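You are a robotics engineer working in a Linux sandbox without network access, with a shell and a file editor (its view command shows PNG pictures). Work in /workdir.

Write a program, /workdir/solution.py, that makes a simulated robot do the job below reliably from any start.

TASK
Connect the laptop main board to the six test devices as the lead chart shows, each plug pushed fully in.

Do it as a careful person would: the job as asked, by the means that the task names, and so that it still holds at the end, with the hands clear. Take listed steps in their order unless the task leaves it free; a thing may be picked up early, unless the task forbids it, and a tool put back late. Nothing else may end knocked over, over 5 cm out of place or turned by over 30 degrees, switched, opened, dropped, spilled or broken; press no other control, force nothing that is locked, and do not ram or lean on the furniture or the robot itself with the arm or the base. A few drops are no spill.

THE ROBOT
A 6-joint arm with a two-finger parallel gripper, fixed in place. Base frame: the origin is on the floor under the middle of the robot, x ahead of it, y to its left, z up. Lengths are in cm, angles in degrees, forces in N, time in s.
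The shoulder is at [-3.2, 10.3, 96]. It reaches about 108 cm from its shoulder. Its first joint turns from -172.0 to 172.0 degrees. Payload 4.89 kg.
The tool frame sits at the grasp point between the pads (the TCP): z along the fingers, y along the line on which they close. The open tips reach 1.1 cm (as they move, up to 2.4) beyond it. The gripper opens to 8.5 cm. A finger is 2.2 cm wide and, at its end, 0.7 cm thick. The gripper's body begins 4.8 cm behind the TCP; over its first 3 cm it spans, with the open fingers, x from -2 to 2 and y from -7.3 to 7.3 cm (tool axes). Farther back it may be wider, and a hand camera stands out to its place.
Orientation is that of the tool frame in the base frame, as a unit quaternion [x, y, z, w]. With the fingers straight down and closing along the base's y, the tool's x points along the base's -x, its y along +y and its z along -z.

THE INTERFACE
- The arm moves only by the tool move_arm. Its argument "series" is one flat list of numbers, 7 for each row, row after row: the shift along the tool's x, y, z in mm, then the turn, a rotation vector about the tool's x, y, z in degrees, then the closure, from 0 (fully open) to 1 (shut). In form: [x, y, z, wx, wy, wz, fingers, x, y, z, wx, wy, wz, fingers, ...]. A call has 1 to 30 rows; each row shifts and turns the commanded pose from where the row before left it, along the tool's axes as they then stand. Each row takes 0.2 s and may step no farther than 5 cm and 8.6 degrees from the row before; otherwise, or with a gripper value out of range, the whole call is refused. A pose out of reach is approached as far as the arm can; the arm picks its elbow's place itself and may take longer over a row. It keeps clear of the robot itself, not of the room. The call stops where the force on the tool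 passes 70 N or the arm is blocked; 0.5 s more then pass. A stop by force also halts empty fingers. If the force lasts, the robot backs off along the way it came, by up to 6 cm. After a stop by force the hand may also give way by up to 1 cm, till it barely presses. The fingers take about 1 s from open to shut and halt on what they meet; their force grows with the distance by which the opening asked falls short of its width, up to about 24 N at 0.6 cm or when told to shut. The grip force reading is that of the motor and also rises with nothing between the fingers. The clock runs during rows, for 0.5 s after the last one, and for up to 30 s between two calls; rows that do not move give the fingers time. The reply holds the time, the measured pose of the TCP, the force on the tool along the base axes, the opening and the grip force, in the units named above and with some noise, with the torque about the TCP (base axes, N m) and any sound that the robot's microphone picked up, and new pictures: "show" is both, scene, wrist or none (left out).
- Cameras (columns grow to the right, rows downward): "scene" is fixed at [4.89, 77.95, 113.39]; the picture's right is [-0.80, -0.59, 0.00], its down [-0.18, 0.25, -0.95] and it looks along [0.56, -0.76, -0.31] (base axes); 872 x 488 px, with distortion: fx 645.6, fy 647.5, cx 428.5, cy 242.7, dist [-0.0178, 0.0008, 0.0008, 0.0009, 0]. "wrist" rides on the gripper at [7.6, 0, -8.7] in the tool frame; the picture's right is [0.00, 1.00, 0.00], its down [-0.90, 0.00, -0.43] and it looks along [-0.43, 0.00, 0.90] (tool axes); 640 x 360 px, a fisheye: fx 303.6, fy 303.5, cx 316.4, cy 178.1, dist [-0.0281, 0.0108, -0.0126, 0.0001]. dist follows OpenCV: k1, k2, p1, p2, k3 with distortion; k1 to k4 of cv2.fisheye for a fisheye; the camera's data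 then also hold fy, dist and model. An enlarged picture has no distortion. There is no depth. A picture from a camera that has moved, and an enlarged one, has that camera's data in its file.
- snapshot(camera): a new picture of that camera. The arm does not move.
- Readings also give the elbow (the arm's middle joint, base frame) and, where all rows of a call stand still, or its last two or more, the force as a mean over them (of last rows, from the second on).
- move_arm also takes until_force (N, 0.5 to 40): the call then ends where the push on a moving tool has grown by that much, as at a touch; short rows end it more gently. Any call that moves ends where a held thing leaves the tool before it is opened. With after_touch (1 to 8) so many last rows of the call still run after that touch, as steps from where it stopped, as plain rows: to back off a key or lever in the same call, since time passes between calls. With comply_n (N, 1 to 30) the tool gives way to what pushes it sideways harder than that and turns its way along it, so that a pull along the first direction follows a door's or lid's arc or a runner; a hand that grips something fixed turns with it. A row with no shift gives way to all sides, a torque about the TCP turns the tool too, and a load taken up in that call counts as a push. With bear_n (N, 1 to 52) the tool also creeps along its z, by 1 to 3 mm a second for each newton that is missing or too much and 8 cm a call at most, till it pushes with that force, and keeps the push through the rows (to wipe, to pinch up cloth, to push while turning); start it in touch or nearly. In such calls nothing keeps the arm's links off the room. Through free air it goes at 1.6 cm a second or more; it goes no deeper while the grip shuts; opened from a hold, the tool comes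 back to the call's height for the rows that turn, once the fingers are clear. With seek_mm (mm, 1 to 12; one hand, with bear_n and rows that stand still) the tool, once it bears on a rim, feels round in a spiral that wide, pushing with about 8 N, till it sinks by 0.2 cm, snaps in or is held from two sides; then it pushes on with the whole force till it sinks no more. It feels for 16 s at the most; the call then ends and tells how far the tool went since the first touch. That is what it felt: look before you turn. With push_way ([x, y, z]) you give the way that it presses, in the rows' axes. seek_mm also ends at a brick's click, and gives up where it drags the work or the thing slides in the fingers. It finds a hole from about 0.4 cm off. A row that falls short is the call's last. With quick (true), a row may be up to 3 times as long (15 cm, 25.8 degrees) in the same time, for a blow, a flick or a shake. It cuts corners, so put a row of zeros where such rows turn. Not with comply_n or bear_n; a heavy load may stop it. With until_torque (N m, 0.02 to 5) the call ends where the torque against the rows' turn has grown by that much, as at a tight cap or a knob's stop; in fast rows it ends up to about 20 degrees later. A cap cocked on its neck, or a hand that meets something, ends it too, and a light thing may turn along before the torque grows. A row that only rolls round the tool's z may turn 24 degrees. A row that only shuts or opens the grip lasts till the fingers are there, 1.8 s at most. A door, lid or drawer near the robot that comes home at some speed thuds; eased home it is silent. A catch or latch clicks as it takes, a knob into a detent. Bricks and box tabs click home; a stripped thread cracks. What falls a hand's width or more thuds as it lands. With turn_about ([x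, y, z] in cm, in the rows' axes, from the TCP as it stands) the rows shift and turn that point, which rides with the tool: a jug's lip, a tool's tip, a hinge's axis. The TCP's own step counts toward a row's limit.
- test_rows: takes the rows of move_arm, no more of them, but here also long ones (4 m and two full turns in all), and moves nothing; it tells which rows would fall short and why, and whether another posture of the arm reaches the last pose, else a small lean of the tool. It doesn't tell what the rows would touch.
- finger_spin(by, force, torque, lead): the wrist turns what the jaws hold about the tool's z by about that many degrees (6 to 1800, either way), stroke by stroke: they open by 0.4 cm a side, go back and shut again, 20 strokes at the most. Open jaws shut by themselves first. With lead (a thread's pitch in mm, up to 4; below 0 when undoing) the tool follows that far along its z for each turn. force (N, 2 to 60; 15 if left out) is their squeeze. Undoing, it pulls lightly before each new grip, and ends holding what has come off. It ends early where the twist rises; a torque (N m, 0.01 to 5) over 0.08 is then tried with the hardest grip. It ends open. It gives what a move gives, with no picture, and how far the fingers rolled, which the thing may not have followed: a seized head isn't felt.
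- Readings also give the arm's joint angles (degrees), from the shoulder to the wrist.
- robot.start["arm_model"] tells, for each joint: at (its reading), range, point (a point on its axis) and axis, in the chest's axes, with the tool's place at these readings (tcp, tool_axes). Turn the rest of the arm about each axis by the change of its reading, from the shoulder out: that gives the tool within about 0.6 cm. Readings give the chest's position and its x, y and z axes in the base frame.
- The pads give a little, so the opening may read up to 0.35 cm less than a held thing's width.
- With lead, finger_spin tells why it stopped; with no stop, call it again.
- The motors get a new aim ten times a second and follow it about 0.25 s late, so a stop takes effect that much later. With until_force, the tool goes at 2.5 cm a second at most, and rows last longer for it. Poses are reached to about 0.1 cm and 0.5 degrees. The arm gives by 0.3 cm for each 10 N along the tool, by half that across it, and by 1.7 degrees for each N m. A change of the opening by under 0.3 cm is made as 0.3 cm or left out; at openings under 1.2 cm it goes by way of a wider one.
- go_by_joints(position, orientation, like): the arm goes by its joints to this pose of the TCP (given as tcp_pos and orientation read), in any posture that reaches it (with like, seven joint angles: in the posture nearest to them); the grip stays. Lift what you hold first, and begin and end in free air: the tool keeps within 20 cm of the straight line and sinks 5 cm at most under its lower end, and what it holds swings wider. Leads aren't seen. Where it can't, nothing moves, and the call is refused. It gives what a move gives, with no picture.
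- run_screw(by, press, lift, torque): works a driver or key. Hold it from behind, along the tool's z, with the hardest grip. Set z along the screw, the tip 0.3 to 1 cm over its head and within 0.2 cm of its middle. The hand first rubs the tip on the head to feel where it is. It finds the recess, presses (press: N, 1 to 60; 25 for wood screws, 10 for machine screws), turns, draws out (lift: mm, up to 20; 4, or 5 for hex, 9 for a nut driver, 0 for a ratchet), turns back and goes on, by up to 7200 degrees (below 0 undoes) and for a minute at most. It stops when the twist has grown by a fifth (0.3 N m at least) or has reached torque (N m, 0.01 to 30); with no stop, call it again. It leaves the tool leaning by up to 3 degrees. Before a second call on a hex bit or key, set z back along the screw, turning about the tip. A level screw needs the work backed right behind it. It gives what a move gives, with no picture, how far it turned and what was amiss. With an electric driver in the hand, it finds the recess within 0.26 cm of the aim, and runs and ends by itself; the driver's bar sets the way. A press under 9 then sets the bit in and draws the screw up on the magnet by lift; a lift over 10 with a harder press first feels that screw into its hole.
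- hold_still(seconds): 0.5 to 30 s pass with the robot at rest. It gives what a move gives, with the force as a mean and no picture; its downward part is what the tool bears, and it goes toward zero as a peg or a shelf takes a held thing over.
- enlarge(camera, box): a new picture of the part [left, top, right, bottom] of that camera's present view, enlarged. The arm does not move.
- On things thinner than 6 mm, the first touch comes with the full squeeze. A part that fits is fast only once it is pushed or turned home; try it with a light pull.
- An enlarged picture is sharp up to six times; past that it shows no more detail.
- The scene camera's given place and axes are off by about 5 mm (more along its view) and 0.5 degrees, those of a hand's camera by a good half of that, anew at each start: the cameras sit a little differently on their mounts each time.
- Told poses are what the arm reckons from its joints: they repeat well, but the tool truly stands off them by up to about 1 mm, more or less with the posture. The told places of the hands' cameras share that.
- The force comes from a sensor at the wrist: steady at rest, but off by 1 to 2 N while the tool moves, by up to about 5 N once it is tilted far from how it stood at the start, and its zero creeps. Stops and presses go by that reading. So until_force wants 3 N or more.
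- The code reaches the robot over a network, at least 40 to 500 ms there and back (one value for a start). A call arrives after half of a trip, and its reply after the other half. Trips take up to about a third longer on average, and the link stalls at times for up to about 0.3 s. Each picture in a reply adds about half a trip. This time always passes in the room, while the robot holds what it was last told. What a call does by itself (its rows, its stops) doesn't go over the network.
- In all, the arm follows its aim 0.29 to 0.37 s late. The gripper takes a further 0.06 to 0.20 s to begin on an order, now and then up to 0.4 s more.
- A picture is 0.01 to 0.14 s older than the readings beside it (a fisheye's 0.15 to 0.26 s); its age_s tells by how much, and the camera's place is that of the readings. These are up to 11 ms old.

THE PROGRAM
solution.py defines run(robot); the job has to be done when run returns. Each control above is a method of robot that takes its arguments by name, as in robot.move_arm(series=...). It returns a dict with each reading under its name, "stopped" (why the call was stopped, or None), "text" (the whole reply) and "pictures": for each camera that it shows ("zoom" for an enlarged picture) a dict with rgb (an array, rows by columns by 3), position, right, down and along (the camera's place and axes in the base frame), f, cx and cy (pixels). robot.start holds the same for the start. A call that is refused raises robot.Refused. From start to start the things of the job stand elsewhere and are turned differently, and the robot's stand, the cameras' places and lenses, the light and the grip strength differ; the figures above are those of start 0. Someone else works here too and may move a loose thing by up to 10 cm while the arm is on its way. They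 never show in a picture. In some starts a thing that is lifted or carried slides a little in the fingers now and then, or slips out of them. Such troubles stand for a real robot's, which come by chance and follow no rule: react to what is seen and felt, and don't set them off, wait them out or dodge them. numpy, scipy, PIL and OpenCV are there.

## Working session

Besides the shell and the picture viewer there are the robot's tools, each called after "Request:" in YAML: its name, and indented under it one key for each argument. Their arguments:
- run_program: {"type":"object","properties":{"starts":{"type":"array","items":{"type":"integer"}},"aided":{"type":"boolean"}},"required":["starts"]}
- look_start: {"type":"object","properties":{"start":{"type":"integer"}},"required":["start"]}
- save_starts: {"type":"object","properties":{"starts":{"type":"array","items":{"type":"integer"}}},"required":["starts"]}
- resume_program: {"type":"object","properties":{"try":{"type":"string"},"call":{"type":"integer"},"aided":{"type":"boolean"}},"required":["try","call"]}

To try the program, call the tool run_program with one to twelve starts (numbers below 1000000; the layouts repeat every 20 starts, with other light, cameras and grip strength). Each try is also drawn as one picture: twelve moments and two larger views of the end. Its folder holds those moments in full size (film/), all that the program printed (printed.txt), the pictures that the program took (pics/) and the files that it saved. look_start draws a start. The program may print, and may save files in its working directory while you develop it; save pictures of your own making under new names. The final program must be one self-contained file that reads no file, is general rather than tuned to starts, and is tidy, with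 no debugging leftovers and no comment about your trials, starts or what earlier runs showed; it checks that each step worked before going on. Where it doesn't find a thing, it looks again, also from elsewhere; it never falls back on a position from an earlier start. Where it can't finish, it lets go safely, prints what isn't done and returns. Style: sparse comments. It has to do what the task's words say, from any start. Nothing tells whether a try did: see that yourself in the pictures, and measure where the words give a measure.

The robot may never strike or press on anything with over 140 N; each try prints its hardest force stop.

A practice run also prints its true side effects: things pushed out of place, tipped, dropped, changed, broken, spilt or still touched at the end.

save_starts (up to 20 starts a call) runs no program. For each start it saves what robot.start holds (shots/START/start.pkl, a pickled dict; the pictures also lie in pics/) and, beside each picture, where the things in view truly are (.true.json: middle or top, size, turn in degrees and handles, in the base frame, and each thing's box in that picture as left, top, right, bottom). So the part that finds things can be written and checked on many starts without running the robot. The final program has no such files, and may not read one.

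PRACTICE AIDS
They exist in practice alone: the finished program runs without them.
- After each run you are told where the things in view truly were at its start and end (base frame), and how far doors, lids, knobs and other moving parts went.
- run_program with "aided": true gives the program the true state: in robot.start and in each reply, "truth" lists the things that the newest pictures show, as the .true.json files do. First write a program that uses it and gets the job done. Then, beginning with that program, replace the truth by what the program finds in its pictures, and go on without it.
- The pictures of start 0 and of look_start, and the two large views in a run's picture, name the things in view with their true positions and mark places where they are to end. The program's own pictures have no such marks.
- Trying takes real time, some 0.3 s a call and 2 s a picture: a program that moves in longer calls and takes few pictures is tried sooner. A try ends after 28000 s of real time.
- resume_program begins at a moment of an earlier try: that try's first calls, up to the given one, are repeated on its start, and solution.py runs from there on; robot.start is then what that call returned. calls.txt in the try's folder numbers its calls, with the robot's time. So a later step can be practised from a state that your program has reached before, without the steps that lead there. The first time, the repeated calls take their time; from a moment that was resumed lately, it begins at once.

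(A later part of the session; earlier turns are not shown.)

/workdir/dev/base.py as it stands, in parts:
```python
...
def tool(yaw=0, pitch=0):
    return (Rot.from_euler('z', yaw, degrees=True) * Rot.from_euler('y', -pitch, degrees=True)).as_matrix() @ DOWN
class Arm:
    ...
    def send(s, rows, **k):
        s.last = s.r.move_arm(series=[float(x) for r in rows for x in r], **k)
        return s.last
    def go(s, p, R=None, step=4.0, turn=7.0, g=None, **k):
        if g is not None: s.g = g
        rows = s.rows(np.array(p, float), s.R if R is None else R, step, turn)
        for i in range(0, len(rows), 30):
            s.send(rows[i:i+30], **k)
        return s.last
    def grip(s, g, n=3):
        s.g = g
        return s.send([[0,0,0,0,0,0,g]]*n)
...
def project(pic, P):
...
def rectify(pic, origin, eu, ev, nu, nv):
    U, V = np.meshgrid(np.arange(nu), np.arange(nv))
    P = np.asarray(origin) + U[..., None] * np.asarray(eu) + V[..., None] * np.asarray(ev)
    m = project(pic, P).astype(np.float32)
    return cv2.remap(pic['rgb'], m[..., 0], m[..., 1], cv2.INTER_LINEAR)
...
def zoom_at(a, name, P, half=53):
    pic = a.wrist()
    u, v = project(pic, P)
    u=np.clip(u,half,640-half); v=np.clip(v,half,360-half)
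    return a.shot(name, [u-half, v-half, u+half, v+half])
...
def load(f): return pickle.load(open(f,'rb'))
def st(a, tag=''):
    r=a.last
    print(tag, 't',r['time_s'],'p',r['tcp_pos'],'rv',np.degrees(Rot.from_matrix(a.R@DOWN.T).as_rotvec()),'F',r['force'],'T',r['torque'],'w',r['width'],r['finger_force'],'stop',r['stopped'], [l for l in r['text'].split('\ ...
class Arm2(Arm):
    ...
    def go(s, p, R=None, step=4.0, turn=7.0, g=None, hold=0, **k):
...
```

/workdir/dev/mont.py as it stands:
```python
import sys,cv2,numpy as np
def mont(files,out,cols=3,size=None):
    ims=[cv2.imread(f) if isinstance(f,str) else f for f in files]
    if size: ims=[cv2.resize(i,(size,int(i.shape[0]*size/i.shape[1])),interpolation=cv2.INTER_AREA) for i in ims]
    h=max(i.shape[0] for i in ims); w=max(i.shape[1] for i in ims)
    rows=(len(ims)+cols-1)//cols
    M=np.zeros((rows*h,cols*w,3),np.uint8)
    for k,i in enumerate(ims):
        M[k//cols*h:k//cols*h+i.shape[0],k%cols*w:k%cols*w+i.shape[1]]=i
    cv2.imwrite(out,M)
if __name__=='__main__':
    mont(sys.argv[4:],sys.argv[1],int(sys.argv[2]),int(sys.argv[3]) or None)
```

```bash
cd /workdir/runs/006_start0; cut -c1-150 printed.txt;  python3 ../../dev/mont.py ../../v/a.png 4 400 {ora,yel,red}_{grip,near,in,after}.png
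```

```text
down t 7.0 p [64.9, -0.39, 76.81] rv [ -1.96 -20.08 -10.73] F [0.2, 0.2, 0.3] T [-0.04, 0.03, -0.01] w 2.31 0.0 stop None []
grip t 8.3 p [64.9, -0.39, 76.8] rv [ -1.96 -20.08 -10.73] F [0.1, 0.0, 0.0] T [-0.01, 0.01, 0.0] w 1.29 23.3 stop None ['mean force: [0.0, 0.13, 0.19
ora 0.4 0 from [-0.24  0.48  0.02] to [ 0.03  0.46 -0.  ] [-11.1, -1.0, 1.5] False
ora 0.3 0 from [-0.3   0.39 -0.03] to [ 0.09  0.28 -0.04] [-10.7, -1.5, 1.3] False
ora 0.2 0 from [-0.28  0.25 -0.02] to [ 0.1   0.27 -0.02] [-9.3, -1.4, 1.4] False
ora 0.1 0 from [-0.26  0.08 -0.04] to [ 0.15  0.18 -0.02] [-8.8, 0.7, 0.6] False
ora -0.1 0 from [-0.23 -0.   -0.04] to [ 0.03 -0.03 -0.02] [-11.1, -0.2, 1.9] False
ora -0.2 0 from [-0.18 -0.13 -0.07] to [ 0.04 -0.19 -0.08] [-10.6, -0.6, 1.9] False
ora -0.3 0 from [-0.27 -0.27 -0.1 ] to [ 0.04 -0.23 -0.09] [-10.7, -0.2, 2.2] False
ora 0 0.4 from [-0.23  0.07  0.32] to [0.02 0.03 0.25] [-11.1, -1.2, 1.9] False
ora 0 0.3 from [-0.27  0.06  0.11] to [0.16 0.08 0.07] [-8.0, 0.3, 0.4] False
ora 0 0.2 from [-0.24  0.05  0.04] to [0.16 0.06 0.06] [-9.1, 0.8, 1.0] False
ora 0 0.1 from [-0.21  0.03 -0.03] to [ 0.12  0.06 -0.01] [-10.6, 0.1, 3.5] False
ora 0 -0.1 from [-0.25  0.04 -0.3 ] to [ 0.05  0.05 -0.33] [-11.2, -0.3, 1.5] False
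ora 0 -0.2 from [-0.23  0.04 -0.42] to [ 0.04  0.06 -0.46] [-10.9, -0.5, 1.6] False
ora 0 -0.3 from [-0.24  0.05 -0.56] to [ 0.05  0.02 -0.58] [-10.0, -0.6, 0.0] False
ora 0 -0.4 from [-0.22  0.04 -0.59] to [ 0.05  0.04 -0.73] [-10.2, -0.8, 0.4] False
ora 69.1 [ 0.04  0.05 -0.28] [-4.3, 0.2, 0.7] []
ora 69.25 [ 0.05  0.05 -0.27] [-8.9, 0.9, 1.2] []
ora 69.4 [ 0.06  0.06 -0.26] [-11.5, -0.7, 1.4] []
ora 69.55 [ 0.07  0.06 -0.25] [-15.5, -0.8, 2.4] []
ora 69.7 [ 0.08  0.06 -0.25] [-19.8, -0.4, 3.2] []
ora 69.85 [ 0.17  0.07 -0.31] [-23.6, -1.8, 2.1] []
ora 70.0 [ 0.27  0.07 -0.35] [-23.9, -0.7, 1.3] []
ora 70.15 [ 0.39  0.07 -0.33] [-25.5, -2.3, 1.5] []
ora 70.3 [ 0.5   0.06 -0.37] [-26.4, -1.8, 1.7] []
ora 70.45 [ 0.61  0.08 -0.37] [-26.9, -1.8, 2.0] []
ora 70.6 [ 0.73  0.08 -0.38] [-28.2, -1.8, 2.5] []
relax t 83.7 p [66.78, 1.77, 79.48] rv [  0.   -19.92   0.23] F [-4.1, -0.1, 0.6] T [-0.07, 0.0, -0.03] w 1.29 23.6 stop None []
open t 85.8 p [66.77, 1.78, 79.46] rv [  0.   -20.04   0.23] F [-0.3, 0.3, -0.4] T [-0.07, -0.07, -0.01] w 2.28 0.1 stop None ['mean force: [-0.45, 0.
[ 0.03  0.01 -0.25]
down t 91.7 p [61.01, 9.61, 76.64] rv [ -0.69 -20.05  -3.92] F [-1.1, 0.2, 4.0] T [-0.02, 0.09, -0.02] w 2.28 0.1 stop None []
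grip t 93.2 p [61.01, 9.63, 76.67] rv [ -0.69 -20.16  -3.92] F [-0.7, 0.1, 5.0] T [-0.03, 0.05, 0.0] w 1.41 23.9 stop None ['mean force: [-0.64, 0.38,
yel 0.4 0 from [-0.25  0.45 -0.27] to [ 0.06  0.44 -0.33] [-7.5, 0.3, 0.6] False
yel 0.3 0 from [-0.26  0.31 -0.3 ] to [ 0.08  0.33 -0.35] [-8.1, 0.5, 1.3] False
yel 0.2 0 from [-0.26  0.3  -0.36] to [ 0.1   0.21 -0.36] [-8.9, -2.0, -0.4] False
yel 0.1 0 from [-0.28  0.2  -0.4 ] to [ 0.1   0.11 -0.4 ] [-7.4, 0.9, 0.8] False
yel -0.1 0 from [-0.31 -0.05 -0.43] to [ 0.1  -0.11 -0.41] [-9.7, -0.2, 0.2] False
yel -0.2 0 from [-0.27 -0.21 -0.43] to [ 0.08 -0.18 -0.46] [-6.7, -0.8, 1.5] False
yel -0.3 0 from [-0.28 -0.2  -0.44] to [ 0.08 -0.3  -0.49] [-5.9, -0.6, 0.8] False
yel 0 0.4 from [-0.26 -0.02 -0.02] to [ 0.33  0.03 -0.04] [-3.0, -0.2, 0.2] False
yel 0 0.3 from [-0.28  0.05 -0.14] to [ 0.3   0.03 -0.12] [-1.4, 0.3, 2.0] False
yel 0 0.2 from [-0.28 -0.03 -0.23] to [ 0.23  0.01 -0.27] [-5.2, 0.1, 1.5] False
yel 0 0.1 from [-0.27  0.02 -0.4 ] to [ 0.17  0.03 -0.39] [-6.3, -1.2, 2.2] False
yel 0 -0.1 from [-0.28  0.03 -0.64] to [ 0.1   0.02 -0.64] [-8.0, 0.7, 0.8] False
yel 0 -0.2 from [-0.27  0.01 -0.74] to [ 0.1  -0.02 -0.78] [-9.0, 0.7, 0.9] False
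yel 0 -0.3 from [-0.28  0.   -0.78] to [ 0.1  0.  -0.9] [-6.8, -0.9, 0.4] False
yel 0 -0.4 from [-0.27 -0.02 -0.99] to [ 0.11  0.01 -1.04] [-8.3, 1.0, 0.5] False
yel 69.1 [ 0.06  0.02 -0.61] [-1.7, 0.2, -0.8] []
yel 69.25 [ 0.07  0.02 -0.6 ] [-7.6, -0.6, 0.4] []
yel 69.4 [ 0.08  0.02 -0.59] [-11.6, -0.5, 1.5] []
yel 69.55 [ 0.09  0.02 -0.58] [-15.9, -0.3, 1.9] []
yel 69.7 [ 0.1   0.02 -0.57] [-20.7, 0.1, 2.6] []
yel 69.85 [ 0.1   0.03 -0.57] [-23.3, -1.1, 2.6] []
yel 70.0 [ 0.11  0.03 -0.57] [-27.5, -1.1, 3.3] []
yel 70.15 [ 0.23  0.03 -0.61] [-29.5, -0.4, 3.4] []
relax t 165.2 p [65.6, 9.08, 78.55] rv [ -0.12 -19.81   0.12] F [-3.3, -0.1, 0.8] T [-0.02, 0.1, 0.0] w 1.41 24.2 stop None []
open t 166.7 p [65.63, 8.97, 78.54] rv [ -0.12 -19.81   0.12] F [0.6, -0.1, -0.1] T [-0.01, 0.06, 0.01] w 2.4 0.1 stop None ['mean force: [-0.02, 0.11
[ 0.01  0.06 -0.6 ]
down t 172.5 p [61.18, 18.64, 76.65] rv [ -0.35 -20.15  -1.84] F [-2.4, -0.3, 12.3] T [0.01, 0.14, 0.02] w 2.13 0.2 stop None []
grip t 173.8 p [61.2, 18.65, 76.68] rv [ -0.46 -20.28  -1.84] F [-2.6, -0.1, 11.0] T [-0.03, 0.0, -0.02] w 1.08 22.4 stop None ['mean force: [-1.8, 0.
red 0.4 0 from [-0.31  0.45 -0.57] to [ 0.05  0.46 -0.63] [-8.2, 0.5, 0.9] False
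red 0.3 0 from [-0.31  0.29 -0.62] to [ 0.07  0.31 -0.65] [-8.0, 1.2, 1.0] False
red 0.2 0 from [-0.33  0.29 -0.67] to [ 0.06  0.25 -0.69] [-8.2, -2.2, 0.8] False
red 0.1 0 from [-0.25  0.13 -0.71] to [ 0.06  0.12 -0.71] [-10.4, -0.4, 2.0] False
red -0.1 0 from [-0.33 -0.03 -0.71] to [ 0.04 -0.07 -0.73] [-8.6, -0.6, 1.2] False
red -0.2 0 from [-0.33 -0.09 -0.67] to [ 0.05 -0.16 -0.74] [-8.5, 1.0, 1.4] False
red -0.3 0 from [-0.25 -0.27 -0.75] to [ 0.06 -0.24 -0.78] [-8.1, 1.1, 1.3] False
red 0 0.4 from [-0.27  0.02 -0.38] to [ 0.05  0.01 -0.37] [-9.1, -2.3, 1.9] False
red 0 0.3 from [-0.34  0.05 -0.51] to [ 0.03  0.03 -0.52] [-8.5, -2.5, -0.2] False
red 0 0.2 from [-0.33  0.06 -0.58] to [ 0.06  0.01 -0.64] [-10.3, -0.2, 0.1] False
red 0 0.1 from [-0.32  0.   -0.67] to [ 0.06  0.02 -0.71] [-8.3, 0.7, 1.8] False
red 0 -0.1 from [-0.32 -0.02 -0.92] to [ 0.05  0.01 -0.96] [-8.4, 0.8, 1.5] False
red 0 -0.2 from [-0.34 -0.01 -1.05] to [ 0.04  0.03 -1.09] [-7.4, 0.9, -0.2] False
red 0 -0.3 from [-0.34  0.01 -1.11] to [ 0.06  0.04 -1.22] [-7.4, 0.9, -0.8] False
red 0 -0.4 from [-0.32  0.   -1.25] to [ 0.06  0.04 -1.27] [-7.2, 0.8, 1.2] False
red 69.1 [ 0.01  0.06 -0.88] [-1.9, -0.2, -1.2] []
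red 69.25 [ 0.03  0.07 -0.86] [-7.6, -1.1, 0.1] []
red 69.4 [ 0.04  0.07 -0.85] [-12.0, -0.9, 0.9] []
red 69.55 [ 0.05  0.07 -0.84] [-15.8, -0.6, 1.9] []
red 69.7 [ 0.08  0.05 -0.86] [-19.6, -0.5, 2.6] []
red 69.85 [ 0.09  0.04 -0.85] [-24.2, 0.0, 3.3] []
red 70.0 [ 0.1   0.06 -0.84] [-27.1, -1.6, 3.3] []
red 70.15 [ 0.26  0.05 -0.88] [-28.8, -1.6, 2.5] []
relax t 245.9 p [65.88, 16.25, 78.14] rv [  0.   -20.15   0.  ] F [-2.3, 0.6, 0.2] T [-0.1, 0.0, -0.02] w 1.08 23.0 stop None []
open t 247.4 p [65.95, 16.31, 78.05] rv [  0.   -20.15   0.  ] F [0.2, 0.5, -0.4] T [-0.09, -0.01, -0.03] w 2.13 0.0 stop None ['mean force: [-0.23, 0
[-0.06  0.   -0.95]
```

```bash
cd /workdir; cat dev/base.py > solution.py; cat >> solution.py <<'EOF'
def run(robot):
    a = Arm(robot)
    R=tool(0,20); P=np.array([60,8,86.])
    def e(tag): print(tag, a.p-P, np.degrees(Rot.from_matrix(a.R@R.T).as_rotvec()))
    a.go(P,R); e('go')
    for i in range(4): a.send([[0]*7]); e('zero')
    a.last=robot.hold_still(seconds=1); e('hold')
    for i in range(6): a.go(P,R); e('corr')
    for i in range(6): a.send([[*(a.R.T@[0,.3,0]),0,0,0,0]]); e('+y.03')
    for i in range(6): a.send([[*(a.R.T@[0,0,.3]),0,0,0,0]]); e('+z.03')
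    for i in range(6): a.send([[*(a.R.T@[2,0,0]),0,0,0,0]]); e('+x.2')
    rng=np.random.default_rng(0)
    for k in range(4):
        P=P+rng.normal(size=3)
        a.go(P,R,step=.5); e('GO')
        for i in range(3): a.go(P,R); e('corr')
    P=P+[1.5,0,0]
    a.go(P,R,step=.15,until_force=10); e('slow')
    P=P+[1.5,0,0]
    a.go(P,R,step=.15); e('slow')
EOF
```

```text
(no output)
```

Request:
run_program:
  starts: [0]

```text
start 0: the program ran to its end; ended at 52 s after 48 calls; force stops 0; side effects: none; picture: runs/007_start0/film.png
truly, at the start (base frame, cm): red test lead middle [56.0, 22.9, 74.3]; red plug middle [62.2, 18.6, 74.5], turned -92.0 degrees; red plug middle [62.5, 26.6, 74.5], turned -92.0 degrees; blue test lead middle [52.1, 23.5, 74.2]; blue plug middle [62.2, 13.1, 74.5], turned -91.0 degrees; blue plug middle [62.6, 33.4, 74.5], turned -91.0 degrees; yellow test lead middle [49.2, 26.8, 74.2]; yellow plug middle [62.1, 9.5, 74.6], turned -94.0 degrees; yellow plug middle [64.5, 42.0, 74.6], turned -94.0 degrees; white test lead middle [45.6, -7.9, 74.2]; white plug middle [62.6, 5.3, 74.4], turned -102.0 degrees; white plug middle [56.0, -26.7, 74.4], turned -102.0 degrees; orange test lead middle [53.6, -8.4, 74.2]; orange plug middle [65.6, -0.5, 74.4], turned -101.0 degrees; orange plug middle [61.6, -20.4, 74.4], turned -101.0 degrees; green test lead middle [49.1, -5.8, 74.6]
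truly, at the end (base frame, cm): red test lead middle [56.0, 22.9, 74.3]; red plug middle [62.2, 18.6, 74.5], turned -92.0 degrees; red plug middle [62.5, 26.6, 74.5], turned -92.0 degrees; blue test lead middle [52.1, 23.5, 74.2]; blue plug middle [62.2, 13.1, 74.5], turned -91.0 degrees; blue plug middle [62.6, 33.4, 74.5], turned -91.0 degrees; yellow test lead middle [49.2, 26.8, 74.2]; yellow plug middle [62.1, 9.5, 74.6], turned -94.0 degrees; yellow plug middle [64.5, 42.0, 74.6], turned -94.0 degrees; white test lead middle [45.6, -7.9, 74.2]; white plug middle [62.6, 5.3, 74.4], turned -102.0 degrees; white plug middle [56.0, -26.7, 74.4], turned -102.0 degrees; orange test lead middle [53.6, -8.4, 74.2]; orange plug middle [65.6, -0.5, 74.4], turned -101.0 degrees; orange plug middle [61.6, -20.4, 74.4], turned -101.0 degrees; green test lead middle [49.1, -5.8, 74.6]
go [ 0.01  0.03 -0.02] [ 0.07 -0.04  0.25]
zero [ 0.    0.05 -0.03] [-0.04 -0.15  0.23]
zero [ 0.    0.05 -0.02] [-0.04 -0.15  0.23]
zero [ 0.    0.05 -0.02] [-0.04 -0.15  0.23]
zero [ 0.    0.05 -0.02] [-0.04 -0.15  0.23]
hold [ 0.    0.05 -0.02] [-0.04 -0.15  0.23]
corr [ 0.06 -0.02 -0.02] [ 0.06 -0.15 -0.34]
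corr [-0.03 -0.01  0.08] [-0.27  0.3   0.19]
corr [-0.05  0.   -0.05] [-0.04 -0.15  0.23]
corr [ 0.05  0.03 -0.02] [ 0.4   0.19 -0.28]
corr [-0.05 -0.01  0.06] [ 0.06 -0.15 -0.34]
corr [ 0.07 -0.01 -0.03] [-0.04 -0.04  0.23]
+y.03 [ 0.07  0.   -0.03] [-0.04 -0.04  0.23]
+y.03 [ 0.07  0.   -0.03] [-0.04 -0.04  0.23]
+y.03 [ 0.01  0.07 -0.01] [-0.04 -0.04  0.23]
+y.03 [ 0.01  0.07 -0.02] [-0.04 -0.04  0.23]
+y.03 [ 0.1   0.14 -0.02] [-0.04 -0.04  0.23]
+y.03 [ 0.1   0.14 -0.02] [-0.04 -0.04  0.23]
+z.03 [ 0.1   0.14 -0.02] [-0.04 -0.04  0.23]
+z.03 [ 0.1   0.14 -0.02] [-0.04 -0.04  0.23]
+z.03 [0.09 0.14 0.08] [-0.04 -0.04  0.23]
+z.03 [0.09 0.14 0.07] [-0.04 -0.04  0.23]
+z.03 [0.09 0.14 0.07] [-0.04 -0.04  0.23]
+z.03 [0.08 0.12 0.18] [-0.04 -0.04  0.23]
+x.2 [0.24 0.13 0.17] [-0.04 -0.04  0.23]
+x.2 [0.46 0.16 0.2 ] [-0.04 -0.04  0.23]
+x.2 [0.61 0.16 0.19] [-0.04 -0.04  0.23]
+x.2 [0.83 0.19 0.18] [-0.04 -0.04  0.23]
+x.2 [1.05 0.21 0.18] [-0.04 -0.04  0.23]
+x.2 [1.23 0.16 0.19] [-0.04 -0.04  0.23]
GO [ 0.02 -0.04 -0.02] [-0.04 -0.04  0.23]
corr [-0.01  0.05  0.02] [ 0.04 -0.15 -0.23]
corr [ 0.04 -0.02  0.02] [-0.27  0.3   0.19]
corr [-0.04  0.06  0.02] [ 0.04 -0.15 -0.23]
GO [ 0.04 -0.08 -0.08] [-0.04 -0.15  0.23]
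corr [-0.    0.01  0.02] [ 0.4   0.19 -0.28]
corr [-0.    0.03  0.02] [-0.27  0.3   0.19]
corr [-0.03 -0.   -0.01] [-0.04 -0.04  0.23]
GO [ 0.06 -0.01  0.02] [ 0.06 -0.15 -0.34]
corr [-0.1   0.03 -0.08] [-0.04 -0.15  0.23]
corr [0.04 0.   0.03] [ 0.04 -0.15 -0.23]
corr [0.05 0.   0.03] [-0.27  0.3   0.19]
GO [-0.01 -0.06 -0.01] [ 0.15 -0.04 -0.21]
corr [-0.01 -0.05 -0.01] [ 0.15 -0.04 -0.21]
corr [ 0.01  0.1  -0.01] [ 0.17 -0.04  0.38]
corr [-0.01 -0.03 -0.04] [-0.09  0.42 -0.13]
slow [-0.01  0.02  0.08] [-0.23 -0.15 -0.04]
slow [0.02 0.01 0.1 ] [-0.23 -0.15 -0.04]
```

```bash
cd /workdir; cat >> dev/base.py <<'EOF'
class Arm3(Arm2):
    def sync(s):
        if np.linalg.norm(s.p-s.cp)>.15: s.cp=s.p
        if Rot.from_matrix(s.R@s.cR.T).magnitude()>np.radians(.8): s.cR=s.R
    def fine(s,p,R,tol=.04):
        s.sync(); s.go(p,R,step=1)
        for i in range(5):
            e=p-s.p
            if np.abs(e[1:]).max()<tol and abs(e[0])<.08: break
            s.go(s.cp+.7*e,R)
        s.bias=s.cp-p
        return i
def heard(a): return [l for l in a.last['text'].split('\n') if not l.startswith(('time_s','tcp_pos','orientation','force:','torque','width','finger_force','joint','elbow','chest','mean'))]
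EOF
cat dev/base.py > solution.py; cat >> solution.py <<'EOF'
def run(robot):
    a = Arm3(robot)
    a.go([55, 8, 90], tool(0, 20))
    for name,c,yaw,w,h,nose,py,mode in [('ora',[65.6+.15,-.5-.05],-11,1.3,.8,.62,1.63,0),('yel',[62.1-.2,9.5],-4,1.4,1.3,1.3,8.9,0),('blu',[62.2-.05,13.1],-1,2,1.1,.9,12.52,0),('red',[62.2-.1,18.6],-2,1.1,1.1,1.0,16.15,0),
        ('blu2',[62.55,33.4],-1,2,1.1,.9,32.82,1),('yel2',[64.3,42],-4,1.4,1.3,1.3,41.5,1),('ora2',[61.75,-20.43],-11,1.3,.8,.62,-18.65,1)]:
        R=tool(yaw,20); a.g=1-(w+1)/8.5
        tip=np.array([c[0]-.1,c[1],74.48])
        a.sync(); a.go(tip-R[:,2]*2.4+[0,0,8],R)
        a.sync(); a.go(tip-R[:,2]*2.4+[0,0,1.5],R)
        a.sync(); a.go(tip-R[:,2]*2.4,R,step=.5)
        a.grip(1,1); st(a,'grip')
        zoom_at(a,name+'_grip',tip,60)
        off=a.R.T@(np.array([*c,74+h/2])-a.p)
        a.go(a.cp+[-1.5,0,3.3],R,step=1)
        R=tool(0,20)
        def at(x,dy=0,dz=0): return np.array([x-1.4-nose,py+dy,77.68+dz])-R@off
        a.go(at(68.),R,step=1)
        zoom_at(a,name+'_near',a.p+R@off,60)
        if mode==0:
            for dy,dz in [(.2,0),(.12,0),(-.12,0),(-.2,0),(0,.25),(0,.15),(0,-.15),(0,-.25)]:
                n=a.fine(at(68.8,dy,dz),R); p0=a.p-at(69)
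                a.go(at(69.35,dy,dz)+a.bias,R,step=.2,hold=2); print(name,n,p0,'to',a.p-at(69),a.last['force'],heard(a))
                a.go(at(68.7,dy,dz),R,step=1)
            a.fine(at(68.8),R)
            for x in np.arange(69.1,71.5,.15):
                a.go(at(x)+a.bias,R,hold=2); print(name,round(x,2),a.p-at(69),a.last['force'],heard(a))
                if abs(a.last['force'][0])>22: break
        else:
            a.fine(at(68.8,.2,-.15),R); t=a.last['time_s']
            a.send([[0]*6+[1]]*2,bear_n=22,seek_mm=4,push_way=list(R.T@[1,0,0])); print(name,a.last['time_s']-t,a.p-at(69),a.last['force'],a.last['stopped'],heard(a))
        zoom_at(a,name+'_in',a.p+R@off,60)
        a.grip(1-(w+1)/8.5); st(a,'open')
        a.cp=a.p
        a.go(a.cp+[-1,0,3],R); print(a.p-a.cp)
        zoom_at(a,name+'_after',[68,py,77.7],60)
        a.go(a.cp+[-1,0,4],R)
EOF
```

```text
(no output)
```

Request:
run_program:
  starts: [0]

```text
start 0: the program ran to its end; ended at 372 s after 314 calls; force stops 0; side effects: none; picture: runs/008_start0/film.png
truly, at the start (base frame, cm): red test lead middle [56.0, 22.9, 74.3]; red plug middle [62.2, 18.6, 74.5], turned -92.0 degrees; red plug middle [62.5, 26.6, 74.5], turned -92.0 degrees; blue test lead middle [52.1, 23.5, 74.2]; blue plug middle [62.2, 13.1, 74.5], turned -91.0 degrees; blue plug middle [62.6, 33.4, 74.5], turned -91.0 degrees; yellow test lead middle [49.2, 26.8, 74.2]; yellow plug middle [62.1, 9.5, 74.6], turned -94.0 degrees; yellow plug middle [64.5, 42.0, 74.6], turned -94.0 degrees; white test lead middle [45.6, -7.9, 74.2]; white plug middle [62.6, 5.3, 74.4], turned -102.0 degrees; white plug middle [56.0, -26.7, 74.4], turned -102.0 degrees; orange test lead middle [53.6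, -8.4, 74.2]; orange plug middle [65.6, -0.5, 74.4], turned -101.0 degrees; orange plug middle [61.6, -20.4, 74.4], turned -101.0 degrees; green test lead middle [49.1, -5.8, 74.6]
truly, at the end (base frame, cm): red test lead middle [59.6, 19.2, 75.8]; red plug middle [67.7, 16.2, 77.6], turned -90.0 degrees; red plug middle [63.0, 26.2, 74.6], turned -60.0 degrees; blue test lead middle [57.6, 22.7, 75.7]; blue plug middle [67.6, 12.6, 77.6], turned -90.0 degrees; blue plug middle [67.6, 32.9, 77.7], turned -90.0 degrees; yellow test lead middle [53.7, 25.7, 75.2]; yellow plug middle [67.8, 9.0, 77.6], turned -90.0 degrees; yellow plug middle [67.9, 41.6, 77.6], turned -90.0 degrees; white test lead middle [45.6, -7.9, 74.2]; white plug middle [62.6, 5.3, 74.4], turned -102.0 degrees; white plug middle [56.0, -26.7, 74.4], turned -102.0 degrees; orange test lead middle [57.3, -8.1, 75.4]; orange plug middle [67.5, 1.8, 77.6], turned -90.0 degrees; orange plug middle [67.2, -18.5, 77.4], turned -90.0 degrees; green test lead middle [51.4, -6.0, 74.6]
-1.7] []
red 69.85 [ 0.46  0.09 -0.06] [-10.0, 3.1, -1.4] []
red 70.0 [ 0.54  0.09 -0.07] [-13.0, 3.5, -1.2] []
red 70.15 [ 0.84  0.12 -0.05] [-9.3, 4.2, -1.3] ['heard: snap']
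red 70.3 [ 0.93  0.12 -0.05] [-9.1, 3.0, -1.6] []
red 70.45 [ 0.99  0.15 -0.04] [-12.2, 3.2, 0.0] []
red 70.6 [ 1.01  0.15 -0.03] [-17.7, 3.6, 1.1] []
red 70.75 [ 1.02  0.16 -0.02] [-20.3, 2.1, 0.9] []
red 70.9 [ 1.03  0.16 -0.01] [-24.9, 2.1, 1.6] []
open t 286.2 p [66.69, 16.2, 79.88] rv [  0.12 -18.53   0.12] F [-0.2, 0.1, -0.6] T [-0.04, -0.07, -0.02] w 2.13 0.1 stop None ['mean force: [-0.3, 0.13, -0.52]']
[ 0.85 -0.22  0.05]
grip t 293.9 p [61.66, 33.38, 76.75] rv [ -0.23 -19.92  -0.92] F [0.2, 0.2, 0.6] T [-0.06, 0.03, -0.01] w 2.01 23.6 stop None ['mean force: [0.0, 0.29, 0.42]']
blu2 8.200000000000045 [1.1  0.1  0.18] [-2.3, 0.9, 0.8] stopped in row 2: it sank and bears again, or is held from two sides; the commanded pose is now the measured one ['the tool went since the first touch: [0.95, -0.06, 0.26]', 'heard: snap', 'stopped in row 2: it sank and bears again, or is held from two sides; the commanded pose is now the measured one']
open t 313.2 p [66.91, 32.88, 80.06] rv [  0.11 -13.21   0.23] F [0.1, 0.2, -0.1] T [-0.06, -0.01, -0.01] w 3.0 0.2 stop None ['mean force: [-0.24, 0.4, -0.19]']
[ 0.37 -0.02  0.01]
grip t 320.3 p [63.33, 42.08, 76.72] rv [ -0.92 -19.58  -3.8 ] F [-0.2, 0.5, 0.2] T [-0.08, -0.05, -0.03] w 1.41 24.2 stop None ['mean force: [-0.27, 0.45, 0.01]']
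yel2 5.099999999999966 [1.55 0.12 0.09] [-3.2, 0.9, -0.8] stopped in row 2: it sank and bears again, or is held from two sides; the commanded pose is now the measured one ['the tool went since the first touch: [1.06, -0.02, 0.2]', 'heard: snap', 'stopped in row 2: it sank and bears again, or is held from two sides; the commanded pose is now the measured one']
open t 335.6 p [66.87, 41.62, 79.83] rv [ -0.81 -15.76  -0.12] F [-0.2, 0.0, -0.2] T [-0.04, -0.05, -0.02] w 2.4 0.1 stop None ['mean force: [-0.58, 0.13, -0.36]']
[ 0.29 -0.01 -0.02]
grip t 345.6 p [60.83, -20.3, 76.75] rv [ -2.19 -19.72 -10.72] F [-0.2, 0.3, 0.5] T [-0.05, -0.05, -0.01] w 1.32 23.5 stop None ['mean force: [-0.17, 0.35, 0.27]']
ora2 17.69999999999999 [ 0.5   0.17 -0.04] [-11.4, 4.8, -1.9] None ['the tool went since the first touch: [0.38, 0.01, 0.06]']
open t 370.1 p [66.54, -18.54, 79.99] rv [ -0.12 -18.06   1.15] F [0.0, -0.2, -0.6] T [0.0, -0.05, 0.01] w 2.31 0.0 stop None ['mean force: [-0.28, -0.03, -0.37]']
[ 0.37 -0.13  0.14]
```

```bash
cd /workdir/runs/008_start0; grep -v '^grip\|^open' printed.txt | cut -c1-250 | head -90;  python3 ../../dev/mont.py ../../v/a.png 7 270 {ora,yel,blu,red,blu2,yel2,ora2}_near.png {ora,yel,blu,red,blu2,yel2,ora2}_in.png {ora,yel,blu,red,blu2,yel2,ora2}_after.png
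```

```text
ora 1 [-0.21  0.23  0.04] to [ 0.14  0.24 -0.  ] [-8.4, -0.4, 1.3] []
ora 2 [-0.14  0.09 -0.01] to [0.14 0.12 0.01] [-7.3, -0.6, 0.6] []
ora 1 [-0.19 -0.1   0.04] to [ 0.04 -0.07  0.05] [-8.8, 1.1, 1.3] []
ora 3 [-0.19 -0.23 -0.  ] to [ 0.06 -0.17 -0.01] [-11.0, -0.5, 1.9] []
ora 1 [-0.14 -0.01  0.22] to [0.05 0.01 0.23] [-7.1, 0.6, -0.1] []
ora 0 [-0.2   0.03  0.18] to [0.11 0.05 0.12] [-6.2, 0.6, -1.6] []
ora 2 [-0.15  0.02 -0.18] to [ 0.07  0.05 -0.2 ] [-8.0, 0.7, -0.7] []
ora 1 [-0.17 -0.01 -0.22] to [ 0.05  0.01 -0.21] [-7.5, 0.6, 0.9] []
ora 69.1 [ 0.05  0.02 -0.04] [-0.7, 0.4, -0.6] []
ora 69.25 [ 0.09  0.05 -0.  ] [-5.1, 1.2, 0.4] []
ora 69.4 [ 0.12  0.06 -0.01] [-8.8, 1.6, 0.8] []
ora 69.55 [0.15 0.08 0.01] [-12.7, 2.6, 1.8] []
ora 69.7 [0.29 0.11 0.03] [-13.6, 3.2, 1.7] []
ora 69.85 [0.42 0.13 0.03] [-15.8, 2.4, 1.8] []
ora 70.0 [0.69 0.12 0.01] [-10.3, 2.9, 0.3] ['heard: snap']
ora 70.15 [0.7  0.13 0.02] [-13.7, 1.3, 1.1] []
ora 70.3 [0.72 0.13 0.03] [-17.6, 1.5, 1.8] []
ora 70.45 [0.74 0.13 0.03] [-21.9, 1.6, 3.0] []
ora 70.6 [ 0.84  0.11 -0.01] [-23.5, 1.8, 2.2] []
[ 0.78 -0.12 -0.01]
yel 0 [-0.19  0.22 -0.01] to [ 0.32  0.16 -0.05] [-2.3, -1.2, -1.7] []
yel 4 [-0.24  0.12  0.01] to [ 0.31  0.1  -0.06] [-1.6, 0.6, -2.1] []
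yel 1 [-0.26 -0.1  -0.03] to [ 0.1  -0.18 -0.06] [-5.7, -0.8, -1.3] []
yel 2 [-0.13 -0.19  0.03] to [ 0.13 -0.18  0.03] [-8.3, 1.1, 0.6] []
yel 0 [-0.19  0.04  0.27] to [0.24 0.04 0.16] [-4.5, 0.2, -2.6] []
yel 0 [-0.2  -0.02  0.17] to [0.32 0.04 0.01] [-2.4, 1.2, -3.9] []
yel 4 [-0.15  0.03 -0.23] to [ 0.24  0.06 -0.2 ] [-3.8, 0.4, 0.6] []
yel 0 [-0.24 -0.02 -0.21] to [ 0.2   0.02 -0.22] [-2.4, 0.8, 0.0] []
yel 69.1 [ 0.15 -0.    0.07] [-0.4, 0.1, -0.4] []
yel 69.25 [ 0.28  0.04 -0.01] [-2.0, 1.7, -1.4] []
yel 69.4 [ 0.33  0.04 -0.  ] [-3.0, 1.8, -0.5] []
yel 69.55 [0.45 0.03 0.01] [-5.0, 3.5, -0.4] []
yel 69.7 [ 0.66  0.07 -0.  ] [-3.5, 2.0, -0.6] []
yel 69.85 [ 0.77  0.06 -0.01] [-4.4, 2.9, -1.9] []
yel 70.0 [0.84 0.06 0.01] [-7.6, 1.7, 0.8] []
yel 70.15 [0.89 0.05 0.01] [-9.9, 3.1, 1.4] []
yel 70.3 [0.95 0.05 0.02] [-12.7, 1.7, 1.8] []
yel 70.45 [1.03 0.08 0.02] [-16.0, 2.4, 2.6] []
yel 70.6 [ 1.34  0.06 -0.02] [-9.9, 2.3, 0.4] ['heard: snap']
yel 70.75 [ 1.43  0.05 -0.02] [-11.5, 1.8, -0.5] []
yel 70.9 [ 1.44  0.05 -0.01] [-18.3, 2.1, 2.5] []
yel 71.05 [ 1.45  0.06 -0.01] [-21.6, 0.9, 2.8] []
yel 71.2 [ 1.46  0.06 -0.  ] [-25.7, 0.9, 3.6] []
[ 0.73 -0.02 -0.02]
blu 1 [-0.19  0.19 -0.02] to [ 0.11  0.08 -0.03] [-6.7, -2.4, -1.0] []
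blu 1 [-0.15  0.14  0.04] to [ 0.19  0.09 -0.  ] [-6.8, -1.7, -1.5] []
blu 0 [-0.21 -0.08 -0.01] to [-0.02 -0.16 -0.04] [-10.5, -0.3, 1.8] []
blu 4 [-0.19 -0.22  0.02] to [-0.02 -0.21  0.01] [-10.9, -0.4, 1.9] []
blu 0 [-0.23 -0.03  0.29] to [-0.01 -0.01  0.25] [-10.7, -0.8, 1.8] []
blu 1 [-0.18  0.03  0.14] to [0.19 0.04 0.07] [-5.1, -0.2, -1.8] []
blu 1 [-0.2   0.03 -0.14] to [ 0.23  0.02 -0.04] [-6.4, -0.2, 3.0] []
blu 0 [-0.23  0.03 -0.26] to [-0.02 -0.02 -0.26] [-7.9, 0.8, -0.5] []
blu 69.1 [ 0.01  0.05 -0.03] [-2.2, 0.1, -1.6] []
blu 69.25 [ 0.14  0.09 -0.02] [-4.8, -0.4, -0.7] []
blu 69.4 [ 0.25  0.05 -0.03] [-8.6, 0.8, 0.0] []
blu 69.55 [ 0.35  0.05 -0.02] [-9.8, -0.5, 0.0] []
blu 69.7 [ 0.39  0.05 -0.01] [-11.9, -0.5, 0.3] []
blu 69.85 [0.46 0.04 0.01] [-14.9, -0.1, 0.9] []
blu 70.0 [ 0.75  0.03 -0.02] [-9.2, 0.2, -0.9] ['heard: snap']
blu 70.15 [ 0.84  0.04 -0.03] [-9.3, -0.4, -0.4] []
blu 70.3 [ 0.88  0.04 -0.02] [-15.9, -0.2, 0.6] []
blu 70.45 [ 0.88  0.04 -0.02] [-16.9, -0.2, 0.9] []
blu 70.6 [ 0.9   0.06 -0.03] [-23.6, -1.5, 1.8] []
[0.67 0.04 0.05]
red 4 [-0.23  0.21 -0.06] to [ 0.21  0.18 -0.05] [-4.9, -0.7, 0.1] []
red 3 [-0.18  0.11 -0.02] to [ 0.21  0.18 -0.02] [-4.4, 1.5, 0.4] []
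red 0 [-0.27 -0.14 -0.02] to [ 0.06 -0.15 -0.05] [-7.4, 1.2, 0.7] []
red 4 [-0.18 -0.15  0.01] to [ 0.04 -0.19 -0.  ] [-7.2, 1.0, 0.7] []
red 0 [-0.24 -0.01  0.28] to [0.04 0.04 0.23] [-6.6, 1.3, -0.8] []
red 0 [-0.27 -0.01  0.13] to [0.1  0.11 0.01] [-3.6, 3.3, -2.8] []
red 0 [-0.23  0.03 -0.14] to [ 0.11  0.12 -0.05] [-3.5, 3.1, 2.1] []
red 3 [-0.17 -0.03 -0.21] to [ 0.12  0.04 -0.19] [-4.4, 1.9, 1.1] []
red 69.1 [ 0.05 -0.08 -0.02] [-0.5, 0.2, -0.8] []
red 69.25 [ 0.12  0.07 -0.07] [-2.7, 3.7, -3.1] []
red 69.4 [ 0.17  0.08 -0.07] [-4.1, 3.4, -1.8] []
red 69.55 [ 0.3   0.08 -0.09] [-6.0, 3.3, -1.9] []
red 69.7 [ 0.4   0.11 -0.07] [-7.1, 3.2, -1.7] []
red 69.85 [ 0.46  0.09 -0.06] [-10.0, 3.1, -1.4] []
red 70.0 [ 0.54  0.09 -0.07] [-13.0, 3.5, -1.2] []
red 70.15 [ 0.84  0.12 -0.05] [-9.3, 4.2, -1.3] ['heard: snap']
red 70.3 [ 0.93  0.12 -0.05] [-9.1, 3.0, -1.6] []
red 70.45 [ 0.99  0.15 -0.04] [-12.2, 3.2, 0.0] []
red 70.6 [ 1.01  0.15 -0.03] [-17.7, 3.6, 1.1] []
red 70.75 [ 1.02  0.16 -0.02] [-20.3, 2.1, 0.9] []
red 70.9 [ 1.03  0.16 -0.01] [-24.9, 2.1, 1.6] []
[ 0.85 -0.22  0.05]
blu2 8.200000000000045 [1.1  0.1  0.18] [-2.3, 0.9, 0.8] stopped in row 2: it sank and bears again, or is held from two sides; the commanded pose is now the measured one ['the tool went since the first touch: [0.95, -0.06, 0.26]', 'heard: snap', 'sto
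[ 0.37 -0.02  0.01]
yel2 5.099999999999966 [1.55 0.12 0.09] [-3.2, 0.9, -0.8] stopped in row 2: it sank and bears again, or is held from two sides; the commanded pose is now the measured one ['the tool went since the first touch: [1.06, -0.02, 0.2]', 'heard: snap', 'sto
[ 0.29 -0.01 -0.02]
```

View /workdir/v/a.png

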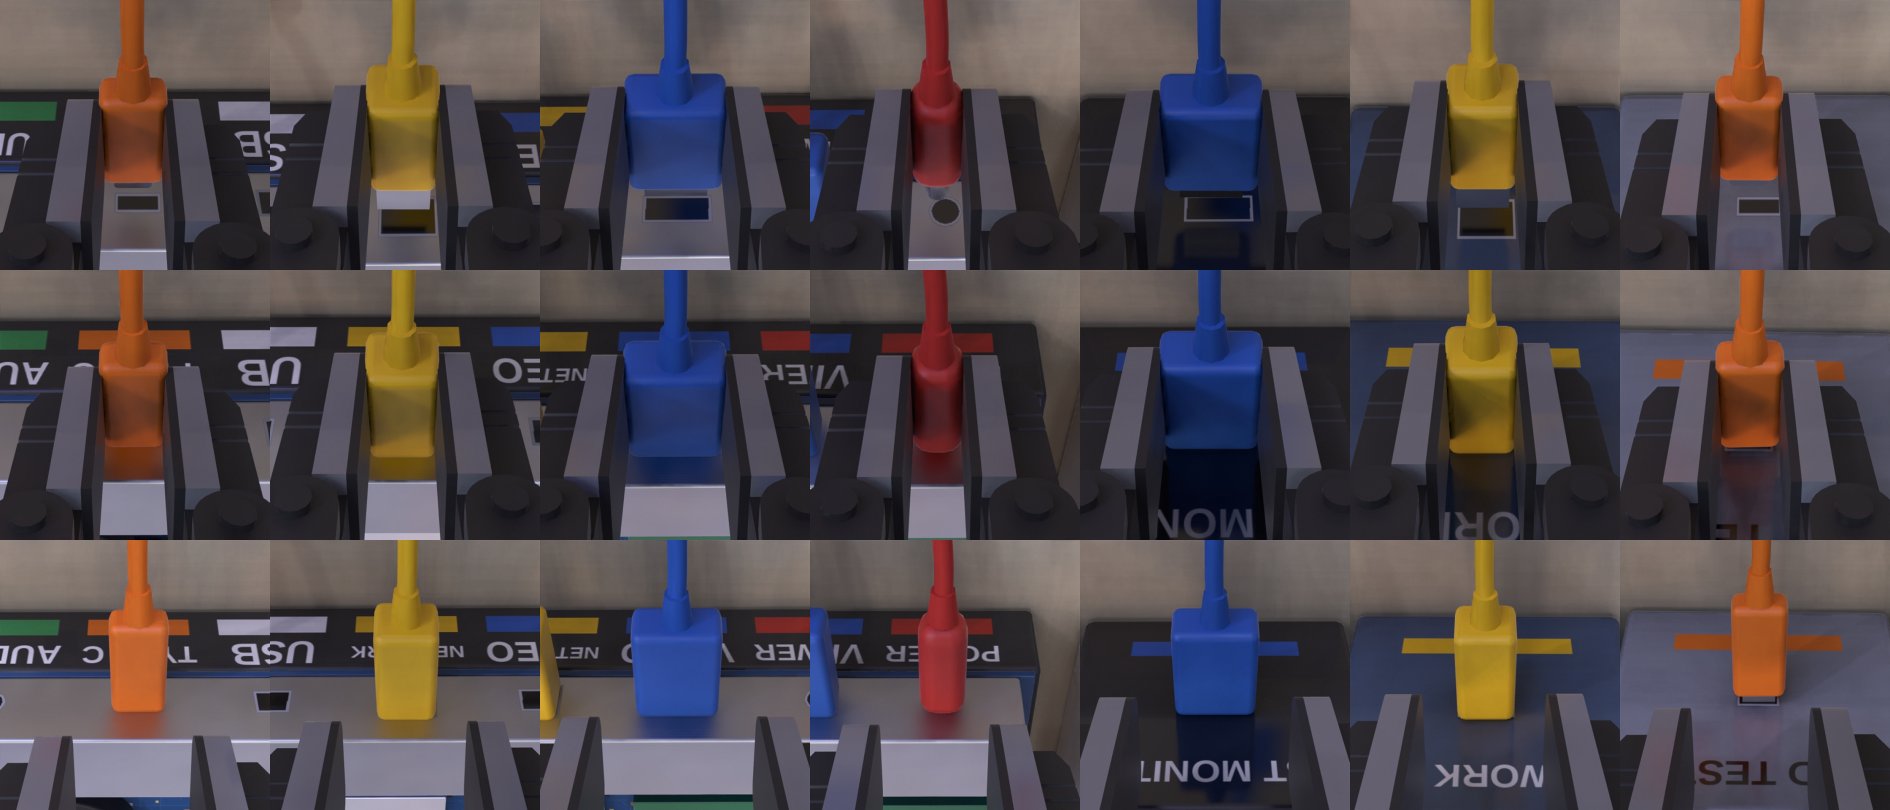

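```bash
cd /workdir; cat > dev/truth.py <<'EOF'
import json
def plugs(i):
    th={}
    for c in ('scene','wrist'):
        for t in json.load(open(f'/workdir/shots/{i%20}/pics/000_{c}.true.json'))['things']:
            if 'plug' in t['name']: th[(t['name'],tuple(t['centre']))]=t
    return [(t['name'].split()[0],t['centre'],t['yaw']+90,t['size']) for t in th.values()]
EOF
cat > /tmp/t.py <<'EOF'
import sys; sys.path.insert(0,'dev')
from base import *
import truth
for i in (2,5,9,13,15,16,17,19):
  for n in ('z0','f0'):
    p=load(f'runs/005_start{i}/{n}.pkl')
    pl=truth.plugs(i)
    c=np.mean([q[1] for q in pl],0)
    tab=np.median(rectify(p,[c[0]-6,4,74],[.1,0,0],[0,.1,0],80,200).reshape(-1,3),0)
    out=[]
    seen=set()
    for col,P,yaw,sz in pl:
        u,v=project(p,np.array(P)+[0,0,sz[1]/2]).round().astype(int)
        if 100<u<540 and 0<v<640 and col not in seen:
            seen.add(col)
            k=p['rgb'][v-2:v+3,u-2:u+3].reshape(-1,3).mean(0)
            out.append(f'{col[0]} {k.astype(int)}')
    print(i,n,tab,' '.join(out))
EOF
python3 /tmp/t.py
```

```text
2 z0 [146. 125. 109.] r [101  34  30] b [ 63  80 137] y [184 139  33] w [147 137 137] o [193  92  35]
2 f0 [135. 116. 103.] r [99 44 39] b [ 51  63 113] y [182 138  46] w [ 96 102  94] o [190  97  48]
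5 z0 [135. 122. 115.] y [172 137  36] w [175 171 186] o [175  89  43]
5 f0 [137. 125. 118.] b [ 50  76 151] y [175 141  47] w [181 178 193] o [178  99  59]
9 z0 [113. 101.  89.] r [108  31  29] b [ 35  58 116] y [145 114  27] w [149 146 148] o [147  72  29]
9 f0 [130. 117. 103.] r [129  42  40] b [ 50  72 132] y [166 133  42] w [169 164 166] o [168  89  45]
13 z0 [146. 120.  96.] b [ 43  66 120] y [185 134  28] w [187 167 157] o [185  82  29]
13 f0 [162. 134. 109.] r [148  52  44] b [ 60  80 137] y [205 150  42] w [206 183 172] o [204  99  44]
15 z0 [117. 106.  91.] r [116  33  31] b [ 37  61 120] y [149 118  26] w [153 151 151] o [151  74  24]
15 f0 [126. 114.  98.] r [127  40  37] b [ 47  71 130] y [163 132  33] w [162 160 160] o [156  78  26]
16 z0 [160. 145. 121.] y [201 158  36] w [203 196 190] o [202 100  37]
16 f0 [153. 139. 118.] r [148  56  48] b [ 62  85 144] y [198 157  46] w [202 197 189] o [200 108  53]
17 z0 [130. 114.  96.] r [104  28  25] b [ 35  63 121] y [164 126  34] w [164 154 151] o [171  81  26]
17 f0 [141. 124. 104.] r [107  32  29] b [ 46  70 128] y [176 138  52] w [180 170 165] o [178  86  32]
19 z0 [138. 125. 108.] r [137  41  37] b [ 40  71 136] y [177 142  36] w [177 176 174] o [173  89  35]
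19 f0 [133. 121. 104.] r [133  40  36] b [ 43  71 134] y [172 140  40] w [167 165 162] o [157  81  34]
```

```bash
cd /workdir; cat > /tmp/t.py <<'EOF'
import sys; sys.path.insert(0,'dev')
from base import *
from mont import mont
ims=[]
for i,n,w,tip in ((19,'f0',8.52,1.1),(15,'f0',8.52,1.1),(15,'f1',2.92,2.3)):
    p=load(f'runs/005_start{i}/{n}.pkl')
    im=(255*(p['rgb'][...,::-1]/255.)**.6).astype(np.uint8)
    im=cv2.resize(im,None,fx=2,fy=2,interpolation=cv2.INTER_CUBIC)
    for s in (-1,1):
        for x in (-1.1,1.1):
            for y in (w/2,w/2+.75):
                for z in (tip,tip-3.75):
                    u=project(p,p['tcp']+p['R']@[x,s*y,z])*2+.5
                    cv2.circle(im,tuple(u.round().astype(int)),3,(0,0,255) if x>0 else (0,255,0),-1)
    ims.append(im[600:1100] if n=='f0' else im[200:1280:2,::2])
mont(ims,'v/a.png',1)
EOF
python3 /tmp/t.py
```

```text
(no output)
```

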